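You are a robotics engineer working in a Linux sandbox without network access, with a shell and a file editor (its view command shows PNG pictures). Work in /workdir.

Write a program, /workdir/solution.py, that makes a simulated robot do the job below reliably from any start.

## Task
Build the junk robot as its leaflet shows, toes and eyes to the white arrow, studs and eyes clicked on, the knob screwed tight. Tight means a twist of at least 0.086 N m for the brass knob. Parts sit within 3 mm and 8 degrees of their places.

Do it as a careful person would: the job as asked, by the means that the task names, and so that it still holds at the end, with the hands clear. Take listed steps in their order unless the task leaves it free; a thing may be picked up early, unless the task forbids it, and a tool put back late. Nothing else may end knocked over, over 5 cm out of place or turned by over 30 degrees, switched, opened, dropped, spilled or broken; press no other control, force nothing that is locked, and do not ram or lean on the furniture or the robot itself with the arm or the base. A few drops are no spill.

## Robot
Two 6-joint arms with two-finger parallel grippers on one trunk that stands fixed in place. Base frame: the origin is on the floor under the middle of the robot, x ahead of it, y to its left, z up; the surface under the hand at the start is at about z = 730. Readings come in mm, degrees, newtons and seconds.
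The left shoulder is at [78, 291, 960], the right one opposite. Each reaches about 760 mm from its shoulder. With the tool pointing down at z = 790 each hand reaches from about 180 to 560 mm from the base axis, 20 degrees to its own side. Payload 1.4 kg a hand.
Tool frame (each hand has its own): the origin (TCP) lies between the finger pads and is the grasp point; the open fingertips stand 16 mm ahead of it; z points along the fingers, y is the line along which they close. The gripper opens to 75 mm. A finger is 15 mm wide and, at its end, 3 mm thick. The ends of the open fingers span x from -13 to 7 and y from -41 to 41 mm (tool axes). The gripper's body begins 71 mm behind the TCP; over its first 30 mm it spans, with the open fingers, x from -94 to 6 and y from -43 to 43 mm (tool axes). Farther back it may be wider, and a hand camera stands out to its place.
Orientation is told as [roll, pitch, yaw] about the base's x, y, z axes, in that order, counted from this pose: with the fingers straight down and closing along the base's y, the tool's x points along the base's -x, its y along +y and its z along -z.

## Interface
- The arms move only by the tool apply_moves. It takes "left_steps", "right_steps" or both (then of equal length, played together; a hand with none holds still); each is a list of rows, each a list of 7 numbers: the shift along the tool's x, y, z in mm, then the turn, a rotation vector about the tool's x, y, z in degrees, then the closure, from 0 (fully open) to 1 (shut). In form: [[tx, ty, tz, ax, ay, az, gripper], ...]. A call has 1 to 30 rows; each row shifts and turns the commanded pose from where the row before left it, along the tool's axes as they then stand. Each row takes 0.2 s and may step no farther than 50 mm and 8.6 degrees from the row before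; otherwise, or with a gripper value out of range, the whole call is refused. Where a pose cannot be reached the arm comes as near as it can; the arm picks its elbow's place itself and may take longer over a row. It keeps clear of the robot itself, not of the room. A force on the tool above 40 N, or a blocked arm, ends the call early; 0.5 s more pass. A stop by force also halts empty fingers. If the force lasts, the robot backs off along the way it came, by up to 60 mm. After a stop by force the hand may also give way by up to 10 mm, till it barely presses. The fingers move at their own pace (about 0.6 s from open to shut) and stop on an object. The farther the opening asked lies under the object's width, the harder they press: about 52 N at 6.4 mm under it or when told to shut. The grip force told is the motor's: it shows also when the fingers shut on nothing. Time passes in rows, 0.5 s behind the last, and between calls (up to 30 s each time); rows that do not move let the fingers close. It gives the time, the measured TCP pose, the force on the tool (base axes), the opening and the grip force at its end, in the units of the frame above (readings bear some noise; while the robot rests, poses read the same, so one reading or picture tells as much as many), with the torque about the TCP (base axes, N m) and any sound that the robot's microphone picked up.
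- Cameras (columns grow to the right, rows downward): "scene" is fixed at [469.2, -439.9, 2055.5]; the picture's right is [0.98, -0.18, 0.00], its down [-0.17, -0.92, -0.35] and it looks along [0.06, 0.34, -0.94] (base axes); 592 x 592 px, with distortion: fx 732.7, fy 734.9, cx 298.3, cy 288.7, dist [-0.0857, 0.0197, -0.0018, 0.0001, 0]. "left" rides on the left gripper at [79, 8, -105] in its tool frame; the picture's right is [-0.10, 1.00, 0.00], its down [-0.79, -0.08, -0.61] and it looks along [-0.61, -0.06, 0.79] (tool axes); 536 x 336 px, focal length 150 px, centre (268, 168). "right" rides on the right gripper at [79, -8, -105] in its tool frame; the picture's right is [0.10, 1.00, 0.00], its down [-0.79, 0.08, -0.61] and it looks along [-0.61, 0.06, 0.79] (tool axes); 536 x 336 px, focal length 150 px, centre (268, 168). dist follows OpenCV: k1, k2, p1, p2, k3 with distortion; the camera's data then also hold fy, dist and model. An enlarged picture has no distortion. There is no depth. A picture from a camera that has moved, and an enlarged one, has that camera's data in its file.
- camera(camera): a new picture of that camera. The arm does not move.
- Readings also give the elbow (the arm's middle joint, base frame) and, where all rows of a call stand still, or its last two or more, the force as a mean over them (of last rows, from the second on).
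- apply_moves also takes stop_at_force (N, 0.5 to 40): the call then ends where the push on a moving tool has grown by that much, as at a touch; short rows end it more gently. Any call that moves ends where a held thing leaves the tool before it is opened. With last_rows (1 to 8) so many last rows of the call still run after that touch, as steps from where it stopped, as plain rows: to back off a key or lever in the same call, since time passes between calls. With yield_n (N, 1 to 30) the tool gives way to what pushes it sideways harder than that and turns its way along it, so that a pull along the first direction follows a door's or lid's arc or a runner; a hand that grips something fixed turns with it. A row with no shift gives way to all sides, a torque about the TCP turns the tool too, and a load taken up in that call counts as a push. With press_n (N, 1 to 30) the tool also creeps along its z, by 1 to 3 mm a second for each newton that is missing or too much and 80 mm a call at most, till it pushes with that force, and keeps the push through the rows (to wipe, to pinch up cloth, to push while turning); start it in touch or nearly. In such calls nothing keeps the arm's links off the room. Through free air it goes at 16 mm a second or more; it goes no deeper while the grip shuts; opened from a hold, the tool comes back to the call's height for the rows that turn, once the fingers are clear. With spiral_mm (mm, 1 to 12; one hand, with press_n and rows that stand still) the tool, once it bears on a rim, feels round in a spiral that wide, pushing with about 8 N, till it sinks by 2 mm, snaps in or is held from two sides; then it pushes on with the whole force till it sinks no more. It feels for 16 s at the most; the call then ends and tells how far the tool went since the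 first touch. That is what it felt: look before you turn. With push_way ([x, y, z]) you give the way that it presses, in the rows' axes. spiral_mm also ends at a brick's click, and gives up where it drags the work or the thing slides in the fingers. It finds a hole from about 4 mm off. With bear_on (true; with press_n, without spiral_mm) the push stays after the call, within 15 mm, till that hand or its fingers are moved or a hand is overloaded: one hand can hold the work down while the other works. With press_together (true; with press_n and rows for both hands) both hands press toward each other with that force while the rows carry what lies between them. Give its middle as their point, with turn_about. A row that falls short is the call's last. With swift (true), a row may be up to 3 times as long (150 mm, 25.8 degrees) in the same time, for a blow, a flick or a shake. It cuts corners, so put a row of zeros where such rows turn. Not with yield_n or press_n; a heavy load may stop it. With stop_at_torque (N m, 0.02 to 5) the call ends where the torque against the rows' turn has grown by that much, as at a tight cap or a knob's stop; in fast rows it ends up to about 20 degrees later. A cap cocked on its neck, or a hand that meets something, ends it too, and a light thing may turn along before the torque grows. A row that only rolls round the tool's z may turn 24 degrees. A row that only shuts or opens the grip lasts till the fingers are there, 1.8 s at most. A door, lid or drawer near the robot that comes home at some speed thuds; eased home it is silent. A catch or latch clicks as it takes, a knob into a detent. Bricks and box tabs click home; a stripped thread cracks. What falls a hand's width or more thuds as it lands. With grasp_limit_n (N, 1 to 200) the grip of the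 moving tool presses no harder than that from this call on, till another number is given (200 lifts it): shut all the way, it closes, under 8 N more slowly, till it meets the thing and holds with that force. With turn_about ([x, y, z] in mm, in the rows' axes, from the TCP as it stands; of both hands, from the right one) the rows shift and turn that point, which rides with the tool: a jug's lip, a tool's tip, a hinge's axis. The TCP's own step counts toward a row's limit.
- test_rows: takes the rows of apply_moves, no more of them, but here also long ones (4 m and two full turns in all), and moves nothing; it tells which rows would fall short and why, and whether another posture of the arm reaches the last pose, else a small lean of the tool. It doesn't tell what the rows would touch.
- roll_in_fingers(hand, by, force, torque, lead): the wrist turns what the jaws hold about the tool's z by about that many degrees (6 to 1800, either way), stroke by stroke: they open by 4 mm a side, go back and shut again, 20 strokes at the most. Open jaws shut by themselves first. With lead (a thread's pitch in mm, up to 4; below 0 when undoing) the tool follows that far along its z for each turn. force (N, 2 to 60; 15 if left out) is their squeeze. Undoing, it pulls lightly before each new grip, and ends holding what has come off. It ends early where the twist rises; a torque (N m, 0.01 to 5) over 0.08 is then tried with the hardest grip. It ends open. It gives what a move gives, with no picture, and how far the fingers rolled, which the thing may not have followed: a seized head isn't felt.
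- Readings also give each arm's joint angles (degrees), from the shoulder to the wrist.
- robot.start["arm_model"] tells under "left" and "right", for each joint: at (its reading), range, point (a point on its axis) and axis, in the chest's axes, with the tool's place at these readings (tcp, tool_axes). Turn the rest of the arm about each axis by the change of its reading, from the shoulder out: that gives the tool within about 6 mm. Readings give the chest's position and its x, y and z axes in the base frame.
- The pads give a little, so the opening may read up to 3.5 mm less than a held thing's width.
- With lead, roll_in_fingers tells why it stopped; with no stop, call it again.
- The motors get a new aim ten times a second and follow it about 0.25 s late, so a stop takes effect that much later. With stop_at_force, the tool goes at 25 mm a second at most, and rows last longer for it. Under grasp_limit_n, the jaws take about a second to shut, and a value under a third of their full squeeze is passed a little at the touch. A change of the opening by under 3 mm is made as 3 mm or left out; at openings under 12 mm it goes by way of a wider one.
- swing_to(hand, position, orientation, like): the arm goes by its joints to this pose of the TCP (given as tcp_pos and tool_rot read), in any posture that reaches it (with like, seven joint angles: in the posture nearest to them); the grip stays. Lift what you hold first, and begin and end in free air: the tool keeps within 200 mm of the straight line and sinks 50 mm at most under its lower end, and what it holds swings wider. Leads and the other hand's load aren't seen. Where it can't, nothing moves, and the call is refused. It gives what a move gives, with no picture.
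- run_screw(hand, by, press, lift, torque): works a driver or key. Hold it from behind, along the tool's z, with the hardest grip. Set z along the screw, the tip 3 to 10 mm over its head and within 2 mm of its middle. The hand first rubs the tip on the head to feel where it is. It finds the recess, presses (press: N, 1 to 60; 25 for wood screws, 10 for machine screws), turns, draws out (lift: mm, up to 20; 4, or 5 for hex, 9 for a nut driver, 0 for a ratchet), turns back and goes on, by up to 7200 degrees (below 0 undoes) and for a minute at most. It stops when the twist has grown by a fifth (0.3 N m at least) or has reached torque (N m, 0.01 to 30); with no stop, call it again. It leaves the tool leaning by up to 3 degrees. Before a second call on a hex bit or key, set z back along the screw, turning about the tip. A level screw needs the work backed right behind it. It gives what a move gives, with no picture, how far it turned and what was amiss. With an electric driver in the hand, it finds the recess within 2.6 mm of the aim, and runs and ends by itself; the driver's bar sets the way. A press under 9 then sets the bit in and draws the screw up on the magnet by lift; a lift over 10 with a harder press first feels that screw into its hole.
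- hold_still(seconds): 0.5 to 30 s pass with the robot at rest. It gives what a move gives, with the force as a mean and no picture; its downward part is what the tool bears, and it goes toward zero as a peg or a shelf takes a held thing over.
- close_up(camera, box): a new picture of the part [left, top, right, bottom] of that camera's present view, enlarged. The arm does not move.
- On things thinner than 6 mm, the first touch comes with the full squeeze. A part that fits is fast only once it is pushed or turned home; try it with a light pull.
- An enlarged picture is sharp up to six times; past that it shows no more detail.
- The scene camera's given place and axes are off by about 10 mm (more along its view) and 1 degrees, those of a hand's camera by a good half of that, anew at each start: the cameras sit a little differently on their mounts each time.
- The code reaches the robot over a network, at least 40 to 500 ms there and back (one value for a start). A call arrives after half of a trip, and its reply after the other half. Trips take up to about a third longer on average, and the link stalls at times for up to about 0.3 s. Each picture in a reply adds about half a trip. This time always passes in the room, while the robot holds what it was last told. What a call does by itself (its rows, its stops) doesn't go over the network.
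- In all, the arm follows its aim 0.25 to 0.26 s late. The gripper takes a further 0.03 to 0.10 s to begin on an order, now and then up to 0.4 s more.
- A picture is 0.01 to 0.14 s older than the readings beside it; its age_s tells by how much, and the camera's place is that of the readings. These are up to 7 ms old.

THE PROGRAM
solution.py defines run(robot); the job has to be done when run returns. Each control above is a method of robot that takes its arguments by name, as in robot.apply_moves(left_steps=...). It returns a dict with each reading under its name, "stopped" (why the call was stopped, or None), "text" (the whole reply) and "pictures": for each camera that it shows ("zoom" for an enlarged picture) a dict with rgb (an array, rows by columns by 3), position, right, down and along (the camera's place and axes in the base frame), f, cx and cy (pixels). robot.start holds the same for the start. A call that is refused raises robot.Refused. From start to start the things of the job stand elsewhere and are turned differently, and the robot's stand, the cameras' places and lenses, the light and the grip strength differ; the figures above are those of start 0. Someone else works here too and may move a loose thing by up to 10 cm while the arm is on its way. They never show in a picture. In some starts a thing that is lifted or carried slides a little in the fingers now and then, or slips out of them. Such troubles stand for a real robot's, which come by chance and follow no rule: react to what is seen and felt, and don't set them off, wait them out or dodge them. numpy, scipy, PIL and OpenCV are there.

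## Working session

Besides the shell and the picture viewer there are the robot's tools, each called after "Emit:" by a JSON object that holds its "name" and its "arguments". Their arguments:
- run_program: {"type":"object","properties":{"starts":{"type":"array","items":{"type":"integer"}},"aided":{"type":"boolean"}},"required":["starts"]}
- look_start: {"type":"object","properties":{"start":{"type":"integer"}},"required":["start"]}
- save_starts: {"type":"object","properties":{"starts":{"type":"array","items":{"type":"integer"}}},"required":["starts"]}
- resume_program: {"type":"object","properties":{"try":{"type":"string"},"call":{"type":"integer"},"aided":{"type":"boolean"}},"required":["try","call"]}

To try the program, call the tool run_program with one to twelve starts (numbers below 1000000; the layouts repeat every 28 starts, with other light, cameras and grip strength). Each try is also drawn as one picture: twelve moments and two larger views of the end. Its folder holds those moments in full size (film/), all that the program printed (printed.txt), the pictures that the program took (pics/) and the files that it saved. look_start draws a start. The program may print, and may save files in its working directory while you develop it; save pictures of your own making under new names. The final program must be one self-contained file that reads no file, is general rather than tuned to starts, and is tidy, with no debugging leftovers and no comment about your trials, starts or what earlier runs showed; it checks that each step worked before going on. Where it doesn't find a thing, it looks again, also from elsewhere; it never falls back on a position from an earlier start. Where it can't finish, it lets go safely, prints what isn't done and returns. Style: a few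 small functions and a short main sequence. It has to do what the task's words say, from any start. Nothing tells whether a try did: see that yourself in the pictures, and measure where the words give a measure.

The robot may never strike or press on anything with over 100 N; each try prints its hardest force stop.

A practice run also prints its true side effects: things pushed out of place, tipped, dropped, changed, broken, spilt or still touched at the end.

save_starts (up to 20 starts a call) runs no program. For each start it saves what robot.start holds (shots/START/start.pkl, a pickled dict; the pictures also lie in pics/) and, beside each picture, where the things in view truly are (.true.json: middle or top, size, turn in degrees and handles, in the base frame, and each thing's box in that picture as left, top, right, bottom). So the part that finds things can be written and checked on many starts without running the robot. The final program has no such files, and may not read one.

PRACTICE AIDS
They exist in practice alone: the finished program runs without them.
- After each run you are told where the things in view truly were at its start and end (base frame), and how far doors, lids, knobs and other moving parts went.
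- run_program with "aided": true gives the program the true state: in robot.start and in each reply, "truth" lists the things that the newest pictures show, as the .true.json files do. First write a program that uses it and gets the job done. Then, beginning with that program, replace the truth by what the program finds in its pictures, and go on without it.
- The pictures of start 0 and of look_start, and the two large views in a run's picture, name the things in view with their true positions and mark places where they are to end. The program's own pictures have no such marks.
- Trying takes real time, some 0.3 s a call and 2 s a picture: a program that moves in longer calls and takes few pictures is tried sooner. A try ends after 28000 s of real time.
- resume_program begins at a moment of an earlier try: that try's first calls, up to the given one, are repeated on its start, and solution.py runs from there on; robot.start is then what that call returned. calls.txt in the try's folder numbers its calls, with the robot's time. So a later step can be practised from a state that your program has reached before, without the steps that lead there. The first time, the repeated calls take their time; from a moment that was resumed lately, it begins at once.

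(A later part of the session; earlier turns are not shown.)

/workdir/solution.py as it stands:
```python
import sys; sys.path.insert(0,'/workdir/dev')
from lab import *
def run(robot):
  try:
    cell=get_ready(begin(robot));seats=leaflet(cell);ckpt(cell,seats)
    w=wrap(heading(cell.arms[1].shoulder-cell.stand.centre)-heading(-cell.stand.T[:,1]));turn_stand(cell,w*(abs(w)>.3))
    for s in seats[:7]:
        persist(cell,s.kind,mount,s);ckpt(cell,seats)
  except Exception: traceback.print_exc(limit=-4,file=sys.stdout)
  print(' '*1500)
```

```bash
cd /workdir; wc -l dev/src/*.py dev/*.py solution.py
```

```text
    86 dev/src/1_geo.py
   127 dev/src/2_shape.py
   103 dev/src/3_parts.py
   179 dev/src/4_vision.py
   244 dev/src/6_arm.py
   214 dev/src/7_cell.py
   202 dev/src/8_find.py
   298 dev/src/9a_plan.py
   232 dev/src/9b_skill.py
   184 dev/src/9c_seat.py
    26 dev/src/9d_job.py
    14 dev/aid.py
    21 dev/an1.py
    21 dev/an10.py
    20 dev/an2.py
    27 dev/an3.py
    35 dev/an4.py
    20 dev/an5.py
    10 dev/an6.py
    19 dev/an7.py
    10 dev/an8.py
    19 dev/an9.py
    27 dev/col.py
    66 dev/dv.py
    13 dev/ed.py
   108 dev/fit0.py
    34 dev/k2.py
    55 dev/kin.py
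    67 dev/lab.py
    14 dev/lint.py
  1912 dev/main.py
    56 dev/models.py
    12 dev/mont.py
    13 dev/mv.py
    18 dev/plot.py
    15 dev/rough.py
    21 dev/sh_all.py
    25 dev/sh_big.py
    26 dev/sh_finger.py
    21 dev/sh_x.py
     4 dev/show.py
    52 dev/smoke.py
    11 dev/stiff.py
    10 dev/t1.py
     9 dev/t2.py
    14 dev/t3.py
    14 dev/t4.py
     5 dev/t5.py
    11 dev/t_exam.py
    26 dev/t_feas.py
    20 dev/t_find.py
    41 dev/t_plan.py
    10 solution.py
  4841 total
```

```bash
cd /workdir/dev/src; cat 1_geo.py 6_arm.py 7_cell.py
```

```text
"""Build the junk robot. Lengths are in mm, angles in radians, poses are 4 x 4 matrices."""
from copy import copy
from functools import cache

import cv2
import numpy as np
from scipy.linalg import block_diag
from scipy.spatial import ConvexHull
from scipy.spatial.transform import Rotation

DEG = np.pi / 180
X, Y, Z = EYE = np.eye(3)
DOWN = np.diag([-1.0, 1.0, -1.0])
RANDOM = np.random.default_rng(0)


class Trouble(Exception):
    """A step did not work out."""


# ---------------------------------------------------------------- geometry

def norm(v):
    return np.sqrt(np.square(v).sum(-1))


def unit(v):
    return v / (norm(v)[..., None] + 1e-12)


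def rot(v):
    return cv2.Rodrigues(np.asarray(v, float))[0]


def rotvec(R):
    return Rotation.from_matrix(R).as_rotvec()


def pose(R=EYE, p=(0, 0, 0)):
    T = np.eye(4)
    T[:3, :3], T[:3, 3] = R, p
    return T


def shift(p):
    return pose(EYE, p)


def inv(T):
    return pose(T[:3, :3].T, -T[:3, 3] @ T[:3, :3])


def apply(T, points):
    return np.asarray(points) @ T[:3, :3].T + T[:3, 3]


def about(centre, turn):
    """The motion that turns by a rotation vector about a point."""
    R = rot(turn)
    return pose(R, centre - R @ centre)


def twisted(T, x):
    """T shifted by x[:3] and turned about its own origin by x[3:]."""
    return pose(rot(x[3:]) @ T[:3, :3], T[:3, 3] + x[:3])


def twist(A, B):
    """The x for which twisted(A, x) is B."""
    return np.r_[B[:3, 3] - A[:3, 3], rotvec(B[:3, :3] @ A[:3, :3].T)]


def arccos(c):
    return np.arccos(np.minimum(np.maximum(c, -1), 1))


def angle(a, b):
    return arccos((unit(a) * unit(b)).sum(-1))


def heading(v):
    return np.arctan2(v[1], v[0])


def wrap(a):
    return (a + np.pi) % (2 * np.pi) - np.pi
# ---------------------------------------------------------------- the arms

LINKS = ((Z, (0, 0, 0)), (Y, (20, 0, 0)), (Y, (0, 0, 264)), (Y, (245, 0, 60)), (Z, (74, 0, 0)), (X, (0, 0, 0)))
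FLANGE = pose(rot(Y * np.pi / 2), (166.35, 0, -44.05))
LOWEST = np.array([-135, -80, -54, -80, -81, -111]) * DEG
HIGHEST = np.array([135, 110, 79, 81, 81, 111]) * DEG
FRICTION = np.array([0.3, 1.4, 1.1, 1.0, 0.9, 0.75]) * DEG
BREAKAWAY = np.array([0.7, 2.6, 2.1, 1.7, 1.3, 1.4]) * DEG


def frames(q):
    """The poses of an arm's links and, last, of its tool, seen from its shoulder."""
    chain = [np.eye(4)]
    for (axis, offset), turn in zip(LINKS, q):
        chain.append(chain[-1] @ pose(rot(axis * turn), offset))
    return chain[1:] + [chain[-1] @ FLANGE]


def joints(T):
    """The joint angles for one tool pose or many, seen from the shoulder; beyond the limits where out of reach."""
    def turned(a, b, by):
        return a * np.cos(by) + b * np.sin(by), b * np.cos(by) - a * np.sin(by)

    x, y, z, p = T[..., :3, :].T
    wrist = p - 166.35 * z - 44.05 * x
    swing = heading(wrist)
    (zx, zy), (yx, yy) = turned(z[0], z[1], swing), turned(y[0], y[1], swing)
    pitch, aside = np.arctan2(-z[2], zx), np.pi / 2 - arccos(zy)
    yz, yx = turned(y[2], yx, pitch)
    out, up = np.hypot(*wrist[:2]) - 20 - 74 * np.cos(pitch), wrist[2] + 74 * np.sin(pitch)
    upper, fore, span = 264, np.hypot(245, 60), np.hypot(out, up)
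    shoulder = np.arctan2(out, up) - arccos((upper ** 2 + span ** 2 - fore ** 2) / (2 * upper * span))
    elbow = np.arctan2(245, -60) - arccos((upper ** 2 + fore ** 2 - span ** 2) / (2 * upper * fore))
    return np.array([swing, shoulder, elbow, pitch - shoulder - elbow, aside, np.arctan2(yz, turned(yx, yy, aside)[1])]).T


def levers(q):
    """The lever in metres with which the hand's weight bears on each joint."""
    q, pitch = q.T, q[..., 1:4].sum(-1)
    wrist, none = (0.074 + 0.09 * np.cos(q[4])) * np.cos(pitch), 0 * pitch
    elbow = wrist / 2 + 0.252 * np.cos(q[1] + q[2] - 0.24)
    return np.array([none, elbow + 0.4 * np.sin(q[1]), elbow, wrist, -0.09 * np.sin(q[4]) * np.sin(pitch), none]).T


def leeway(q):
    """How far the joints are from their limits; below zero where they cannot be taken."""
    return np.minimum(q - LOWEST, HIGHEST - q).min(-1)


def fingers(T, gap):
    return [Body(FINGER, T @ pose(np.diag([1, s, 1]), Y * s * gap / 2)) for s in (1, -1)]


class Camera(Body):
    def __init__(self, robot, name):
        self.robot, self.name, self.data = robot, name, robot.start["pictures"][name]
        axes = Rotation.from_matrix(np.array([self.data[k] for k in ("right", "down", "along")]).T)
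        super().__init__(None, pose(axes.as_matrix(), self.data["position"]))
        self.size, self.gain = np.array(self.data["rgb"].shape[1::-1]), np.ones(3, np.float32)

    def pixels(self, points):
        c = apply(inv(self.T), points)
        u = c[..., :2] / np.maximum(c[..., 2:], 1)
        u = u * (1 + self.data.get("dist", [0])[0] * np.minimum(norm(u), 1)[..., None] ** 2)
        return u * self.data["f"] + [self.data["cx"], self.data["cy"]]

    def zoom(self, middle, half):
        half = self.size * np.clip(np.max(half / self.size), 1 / 12, 1 / 2)
        middle = np.clip(middle, half, self.size - half)
        corners = [int(round(v)) for v in (*(middle - half), *(middle + half))]
        return View(self.robot.close_up(camera=self.name, box=corners)["pictures"]["zoom"], self)

    def view(self, centre, radius):
        """A picture of what lies within a radius of a point."""
        pixels = self.pixels(centre + radius * np.vstack([self.T[:3, :2].T, -self.T[:3, :2].T]))
        return self.zoom(pixels.mean(0), np.ptp(pixels, axis=0) / 2)


class Arm:
    """One arm: its readings, what it was told, and how its true pose differs from the one read."""

    def __init__(self, robot, side, crew):
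        self.robot, self.side, self.crew, self.sign = robot, side, crew, 1 if side == "left" else -1
        self.shoulder, self.camera = np.array([60.0, 300 * self.sign, 960]), Camera(robot, side)
        self.errors, self.bias, self.sightings = np.zeros(21), np.zeros(6), []
        self.lead, self.breakaway = np.array([-FRICTION, FRICTION]), np.array([BREAKAWAY, BREAKAWAY])
        self.held, self.opening = None, 75.0
        self.mount = inv(shift(self.shoulder) @ self.pose_read(robot.start)) @ self.camera.T
        self.read(robot.start)
        self.told = self.q

    def pose_read(self, reply):
        R = Rotation.from_euler("xyz", reply[self.side + "_tool_rot"], degrees=True).as_matrix() @ DOWN
        return pose(R, reply[self.side + "_tcp_pos"] - self.shoulder)

    def read(self, reply):
        self.q, self.gap = joints(self.pose_read(reply)), reply[self.side + "_finger_gap"]
        self.force = np.array(reply[self.side + "_contact_force"])
        self.refresh()

    def refresh(self):
        self.camera.T = self.tool(self.q) @ self.mount

    @property
    def T(self):
        return self.camera.T @ inv(self.mount)

    @property
    def hold(self):
        """The pose of the held part in the tool's frame."""
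        return self.mount @ self.held.local

    def believe_camera(self):
        """Take the camera's fitted pose as true for the postures near this one."""
        self.bias = self.bias + (self.solve(self.T) - self.q).clip(-0.1, 0.1)

    def links(self, q, errors=None):
        e = self.errors if errors is None else errors
        q = q + e[3:9] + (self.bias if errors is None else 0)
        chain = shift(self.shoulder + e[:3]) @ frames(q + e[9:15] * levers(q))
        chain[-1] = chain[-1] @ pose(rot(e[18:]), e[15:18])
        return chain

    def tool(self, q):
        """Where the tool truly is when the joints read q."""
        return self.links(q)[-1]

    def solve(self, T):
        """What the joints read when the tool truly is at T."""
        e = self.errors
        q = joints(shift(-self.shoulder - e[:3]) @ T @ inv(pose(rot(e[18:]), e[15:18])))
        return q - e[9:15] * levers(q) - e[3:9] - self.bias

    def hand(self, T, gap):
        return fingers(T, gap) + [Body(HAND, T), Body(STALK, T), Body(LENS, T @ self.mount)]

    def bodies(self, q=None, gap=None, laden=True):
        chain = self.links(self.q if q is None else q)
        load = [Body(self.held.shape, chain[-1] @ self.hold)] if self.held and laden else []
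        return self.hand(chain[-1], gap or self.gap) + load + [Body(WRIST, chain[3]), Body(FOREARM, chain[2])]

    def call(self, control, **arguments):
        reply = getattr(self.robot, control)(**arguments)
        for arm in self.crew:
            arm.read(reply)
        return reply

    def resync(self):
        """Make the commanded pose known again: it becomes the pose read."""
        self.told, T = self.q, frames(self.q)[-1]
        turn = Rotation.from_matrix(T[:3, :3] @ DOWN).as_euler("xyz", degrees=True)
        self.call("swing_to", hand=self.side, position=(T[:3, 3] + self.shoulder).tolist(), orientation=turn.tolist())

    def play(self, commands, **options):
        """Send joint commands, one a row."""
        path = [self.told]
        for q in commands:
            x = twist(frames(path[-1])[-1], frames(q)[-1])
            path += list(np.linspace(path[-1], q, int(max(norm(x[:3]) / 47, norm(x[3:]) / DEG / 8.2)) + 2)[1:])
        for first in range(0, len(path) - 1, 30):
            chunk = path[first:first + 31]
            steps = [inv(frames(a)[-1]) @ frames(b)[-1] for a, b in zip(chunk, chunk[1:])]
            rows = [np.r_[s[:3, 3], rotvec(s[:3, :3]) / DEG, 1 - self.opening / 75].tolist() for s in steps]
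            reply = self.call("apply_moves", **{self.side + "_steps": rows}, **options)
            self.told = chunk[-1]
            if reply["stopped"]:
                self.resync()
                raise Trouble(reply["stopped"])
        return reply

    def glide(self, way, pace=30.0, free=True, **options):
        """Go through joint waypoints at pace mm a row, leading each joint by its friction."""
        path = [self.q]
        for q in np.clip(way, LOWEST - 3 * DEG, HIGHEST + 3 * DEG):
            d = abs(q - path[-1])
            lengths = [twist(frames(a)[-1], frames(a + (q - path[-1]) / 20)[-1]) for a in np.linspace(path[-1], q, 4)]
            rows = max(max(norm(t[:3]), norm(t[3:]) * 300) for t in lengths) * 20 / pace
            path += list(np.linspace(path[-1], q, int(max(rows, d.max() * 150 / pace)) + 2)[1:])
        path, sense, turned = np.array(path), np.zeros(6), self.q
        commands = []
        for n in range(1, len(path)):
            ahead = np.where(abs(path[n] - turned) > 0.1 * DEG, np.sign(path[n] - turned), 0)
            sense, turned = np.where(ahead, ahead, sense), np.where(ahead, path[n], turned)
            lead = self.lead.mean(0) + sense * np.ptp(self.lead, axis=0) / 2
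            if n == 1 or abs(lead - (commands[-1] - path[n - 1])).max() > DEG:
                commands.append(path[n - 1] + (self.lead.mean(0) + lead) / 2)
            commands.append(path[n] + lead)
        reply = self.play(commands + [commands[-1]] * 2 + [path[-1] + self.lead.mean(0)], **options)
        if free:
            miss = np.clip(path[-1] - self.q, -0.6 * DEG, 0.6 * DEG)
            self.lead += 0.5 * miss * [sense < 0, sense > 0]
            self.lead = np.clip(self.lead * [[-1], [1]], 0.1 * FRICTION, 2.2 * FRICTION) * [[-1], [1]]
        return reply

    def go(self, T, pace, free=True, **options):
        """Take the tool to a pose by the straight way."""
        x = twist(self.T, T)
        count = int(max(norm(x[:3]), norm(x[3:]) * 150) / 15) + 1
        return self.glide([self.solve(twisted(self.T, x * (n + 1) / count)) for n in range(count)], pace, free, **options)

    def nudge(self, change):
        """Turn joints by a fraction of a degree, each with a short pulse past its friction."""
        before, side, sense = self.q, (change > 0).astype(int), np.sign(change)
        rest = before + self.lead.mean(0)
        self.play([rest + sense * self.breakaway[side, range(6)] + 2 * np.clip(change, -0.8 * DEG, 0.8 * DEG), rest + change])
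        self.breakaway[side, range(6)] += np.clip(1.2 * sense * (change - (self.q - before)), -0.4 * DEG, 0.3 * DEG)
        self.breakaway = np.clip(self.breakaway, 0.4 * BREAKAWAY, 1.7 * BREAKAWAY)

    def sway(self, q, point):
        """How a point (in the tool's frame) moves with each joint."""
        chain = self.links(q)
        axes = [T[:3, :3] @ axis for T, (axis, _) in zip(chain, LINKS)]
        return np.cross(axes, apply(chain[-1], point) - chain[:-1, :3, 3])

    def stroke(self, q, point, way):
        """The one joint that moves a point most nearly that way: its turn for a mm, and the way it truly goes."""
        sway = self.sway(q, point)
        n = np.argmax(abs(sway @ way) / (norm(sway) + 25))
        sense = np.sign(sway[n] @ way)
        return np.eye(6)[n] * sense / norm(sway[n]), unit(sway[n]) * sense

    def trim(self, goal, points, axis, across, along):
        """Nudge the tool until points (in the tool's frame) are where the goal has them, within the two tolerances."""
        W = ((EYE - np.outer(axis, axis)) / across + np.outer(axis, axis) / along) / np.sqrt(len(points))
        wrist = [3, 4, 5][:1 + len(points)]
        for n in range(14):
            miss = ((apply(goal, points) - apply(self.T, points)) @ W).ravel()
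            if norm(miss) < 1:
                log("  trim", n, np.linalg.solve(W, miss[:3]))
                return True
            J, choices = np.hstack([self.sway(self.q, point) @ W for point in points]), []
            for used, price in ((wrist, 0), (wrist + [0], 0.3), (wrist + [1], 0.6), (wrist + [2], 0.6)):
                change = np.zeros(6)
                change[used] = np.linalg.solve(J[used] @ J[used].T + 200 * np.eye(len(used)), J[used] @ miss)
                choices.append((norm(change @ J - miss) ** 2 + 800 * change @ change + price, change))
            change = min(choices, key=lambda c: c[0])[1]
            self.nudge(change * (norm(J) * abs(change) > 0.4) / max(1, abs(change).max() / (1.5 * DEG)))
        log("  trim failed", np.linalg.solve(W, miss[:3]))
        return False

    def grip(self, opening, **options):
        self.opening = float(np.clip(opening, 0, 75))
        return self.play([self.told], **options)

# ---------------------------------------------------------------- the workplace

OPEN = 16.0


class Part(Body):
    """One of the things of the job; it is sure once the pictures leave no doubt about how it lies."""

    def __init__(self, kind):
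        super().__init__(kind, None)
        self.regrips, self.sure = 0, False


class Cell:
    """The robot and what it knows of the things around it."""

    def __init__(self, robot):
        self.scene, self.arms = Camera(robot, "scene"), []
        self.parts = [Part(k) for k in (STAND, SHOE, SHOE, REEL, REEL, CHINA, CHINA, TIN, STUD, STUD, COG, LIMB, LIMB,
                                        COLLAR, HEAD, EYEBALL, EYEBALL, DOME, BLUE, KNOB)]
        self.stand, self.tin, self.head = (next(p for p in self.parts if p.shape is k) for k in (STAND, TIN, HEAD))
        self.arms += [Arm(robot, side, self.arms) for side in ("left", "right")]
        self.board, self.fixed, self.phantoms = None, [Body(TRUNK, np.eye(4))], []

    def other(self, arm):
        return self.arms[arm is self.arms[0]]

    def resting(self, *but):
        return [p for p in self.parts if p.T is not None and p not in but and all(p is not a.held for a in self.arms)]

    def loose(self, *kinds):
        return [p for p in self.resting(self.stand) if not p.carrier and p.shape in (kinds or [p.shape])]

    def screens(self):
        """All that may hide something from a camera."""
        bodies = [p for p in self.parts if p.T is not None] + [self.board, self.fixed[0]]
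        for arm in self.arms:
            for body in arm.bodies(laden=False) + [Body(UPPER_ARM, arm.links(arm.q)[1])]:
                body.attach(arm.camera)
                bodies.append(body)
        return bodies


def way_is_free(arm, a, b, obstacles, slack):
    """Whether the straight way between two postures keeps clear; near its ends, slack will do."""
    length = abs(b - a) @ [450, 400, 350, 240, 170, 130]
    for t in RANDOM.permutation(np.linspace(0, 1, int(length / 40) + 3)[1:-1]):
        wanted = min(14, slack[0] + t * length / 15, slack[1] + (1 - t) * length / 15)
        if clearance(arm.bodies(a + t * (b - a)), obstacles) < wanted:
            return False
    return True


def escape(arm, q, obstacles):
    """Postures on a straight way from q out into the open."""
    T, gap = arm.tool(q), clearance(arm.bodies(q), obstacles, OPEN)
    back, trials = -T[:3, 2], [(2 * gap - 5, [q])]
    along = (T @ arm.hold)[:3, 2] if arm.held else T[:3, 0] * np.sign(T[2, 0])
    for way in unit(np.array([back, Z, back + Z, back * [1, 1, 0.1], along, along + back])) if gap < OPEN else ():
        path, gaps = [q], [gap]
        while gaps[-1] < OPEN and len(path) < 14 and gaps[-1] > min(gap - 2, 1):
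            ahead = arm.solve(shift(way * 10 * len(path)) @ T)
            if leeway(ahead) < -DEG:
                break
            path.append(ahead)
            gaps.append(clearance(arm.bodies(ahead), obstacles, OPEN))
            trials.append((min(gaps[1:]) + gaps[-1] - 0.3 * len(path) - 5 * max(0, min(gap, 6) - min(gaps)), list(path)))
    return max(trials, key=lambda t: t[0])[1]


def step_aside(arm, q, attempt):
    """A posture near q: at first one straight above it, later also one drawn in or shifted at random."""
    choice = RANDOM.integers(3) * (attempt > 7)
    if choice == 1:
        drawn_in = np.r_[q[0], RANDOM.uniform([-60, -10, 0], [0, 40, 60]) * DEG, q[4:] * RANDOM.uniform(0.5, 1)]
        return q + RANDOM.uniform(0.1, 1) * (drawn_in - q)
    way = RANDOM.normal(0, 45, 3) if choice else Z * RANDOM.uniform(20, min(50 + 25 * attempt, 240))
    return arm.solve(shift(way) @ arm.tool(q))


def route(arm, start, goal, obstacles):
    """Joint waypoints from one posture to another around the obstacles, or None. Ways grow from both ends until they meet."""
    def branch(path):
        return path, clearance(arm.bodies(path[-1]), obstacles) - 2

    def joins(a, b):
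        return way_is_free(arm, a[0][-1], b[0][-1], obstacles, (a[1], b[1]))

    trees = [branch([start])], [branch([goal])]
    if joins(trees[0][0], trees[1][0]):
        return [goal]
    for attempt in range(500):
        own, other = trees[attempt % 2], trees[1 - attempt % 2]
        parent = own[RANDOM.integers(len(own)) * (attempt > 20)]
        new = branch(parent[0] + [step_aside(arm, parent[0][-1], attempt)])
        if leeway(new[0][-1]) > 0 and new[1] >= min(12, parent[1]) and joins(parent, new):
            own.append(new)
            for partner in other[:1] + other[1:][-2:]:
                if joins(new, partner):
                    return (new[0] + partner[0][::-1])[::1 - attempt % 2 * 2][1:]
    return None


def travel(cell, arm, goal, ask=True):
    """Take an arm to a posture; if asked, the other arm makes room where it has to."""
    if goal is arm.q:
        return
    other, way = cell.other(arm), None
    obstacles = cell.fixed + cell.resting() + other.bodies()
    if clearance(arm.bodies(goal), other.bodies()) > 5:
        out, home = escape(arm, arm.q, obstacles), escape(arm, goal, obstacles)[::-1]
        way = route(arm, out[-1], home[0], obstacles)
    if way is None and ask:
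        park(cell, other, ask=False)
        return travel(cell, arm, goal, ask=False)
    if way is None:
        raise Trouble(f"no free way for the {arm.side} arm")
    arm.bias = arm.bias * np.exp(-(norm(goal - arm.q) / 0.5) ** 2)
    for leg, pace in ((out[1:], 10), (way, 25 if arm.held else 33), (home[1:], 10)):
        if leg:
            arm.glide(leg, pace)


def park(cell, arm, ask=True):
    """Fold an arm away to its side, out of the scene camera's view of the board."""
    for swing in range(75, 0, -15):
        goal = np.array([swing * arm.sign, -25, 25, 70, 0, 0]) * DEG
        if clearance(arm.bodies(goal), cell.fixed) > 10:
            break
    if abs(goal - arm.q).max() > 3 * DEG:
        travel(cell, arm, goal, ask)


def aiming(arm, target, distance, bearing, lean, dip=0.0):
    """The posture whose camera looks at a target from a distance, the tool leaning toward a bearing."""
    R = rot(Z * bearing) @ rot(-Y * lean) @ DOWN
    sight = R @ rot(Y * dip) @ arm.mount[:3, 2]
    return arm.solve(pose(R, target - distance * sight - R @ arm.mount[:3, 3]))


def measure_mount(arm):
    """Find where a hand's camera truly sits, from its pictures of the fingers."""
    lens, shots = Body(None, arm.mount), []
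    lens.gain = arm.camera.gain
    for opening in (25, 70):
        arm.grip(opening)
        view = arm.camera.view(apply(arm.T, [0, 0, 4]), 36)
        view.camera = lens
        shots.append((view, fingers(np.eye(4), arm.gap)))
    results = []
    for _ in range(5):
        lens.T = arm.mount
        for (view, pair), doubt, reaches in zip(shots, (6, 2), ((70, 20, 8, 3), (20, 8, 4, 3))):
            score = fit([view], pair, {lens: doubt * spread(1, 0.09)}, [Body(HAND, shift(Z * 8))], reaches).min()
        results.append((score, lens.T))
    score, arm.mount = max(results, key=lambda r: r[0])
    arm.refresh()
    return score


def learn_errors(arm):
    """Fit the arm's error model to the places where its camera was found."""
    scale = np.r_[25, 25, 3, [3 * DEG] * 6, np.array([0.01, 2, 3, 6, 6, 0.01]) * DEG, spread(1, 0.4)]

    def misses(x):
        return np.array([twist(arm.links(q, x * scale)[-1] @ arm.mount, T) / spread(1, 0.23) for q, T in arm.sightings])

    x = arm.errors / scale
    for _ in range(4):
        now = misses(x)
        trust = 1 / np.sqrt(1 + (norm(now) / max(2 * np.median(norm(now)), 3)) ** 4)[:, None]
        J = np.array([((misses(x + 1e-3 * e) - now) * trust).ravel() / 1e-3 for e in np.eye(len(x))])
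        x = x - np.linalg.solve(J @ J.T + np.eye(len(x)), J @ (now * trust).ravel() + x)
    arm.errors, arm.bias = x * scale, np.zeros(6)
    arm.refresh()


def calibrate(cell, arm):
    """Look at the board from many sides and learn how the arm's readings are off."""
    marks, wanted = [cell.board] + cell.resting(), 12
    for attempt in range(2000):
        known = len(arm.sightings)
        target = apply(cell.board.T, RANDOM.uniform([-130, -80, 0], [130, 80, 0]))
        bearing = heading(target - arm.shoulder) + (known > 1) * RANDOM.uniform(0.2, 1.3) * (-1) ** (known // 3)
        q = aiming(arm, target, RANDOM.uniform(220, 420), bearing, RANDOM.uniform(-15, 25 + 40 * (known > 2)) * DEG,
                   RANDOM.uniform(15, 35) * DEG)
        berth = 70 if known < 3 else 35
        if leeway(q) < 2 * DEG or clearance(arm.bodies(q), cell.fixed + cell.resting(), berth) < berth:
            continue
        travel(cell, arm, q)
        view, start, results = arm.camera.view(target, 170), arm.camera.T, []
        if known < 2:
            balance(cell, view)
        doubt = 16 if known == 0 else 6 if known < 4 else 3
        for _ in range(4):
            arm.camera.T = start
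            reach = int(view.f * doubt / 60) + 7
            scores = fit([view], marks, {arm.camera: doubt * spread(1, 0.17)}, cell.screens(), (reach, reach // 3, 4, 3))
            results.append((np.sort(scores)[-6:].mean(), arm.camera.T))
            if results[-1][0] > 0.6:
                break
        score, found = max(results, key=lambda r: r[0])
        log(arm.side, "sight", len(results), score, twist(start, found))
        if score > 0.5:
            arm.sightings.append((arm.q, found))
            learn_errors(arm)
        if len(arm.sightings) == wanted:
            log(arm.errors[:3], arm.errors[3:15] / DEG, arm.errors[15:18], arm.errors[18:] / DEG)
            return
    raise Trouble(f"the {arm.side} camera does not find the board")


def log(*a):
    print(*[np.round(x, 2) if isinstance(x, (float, np.ndarray)) else x for x in a], flush=True)
```

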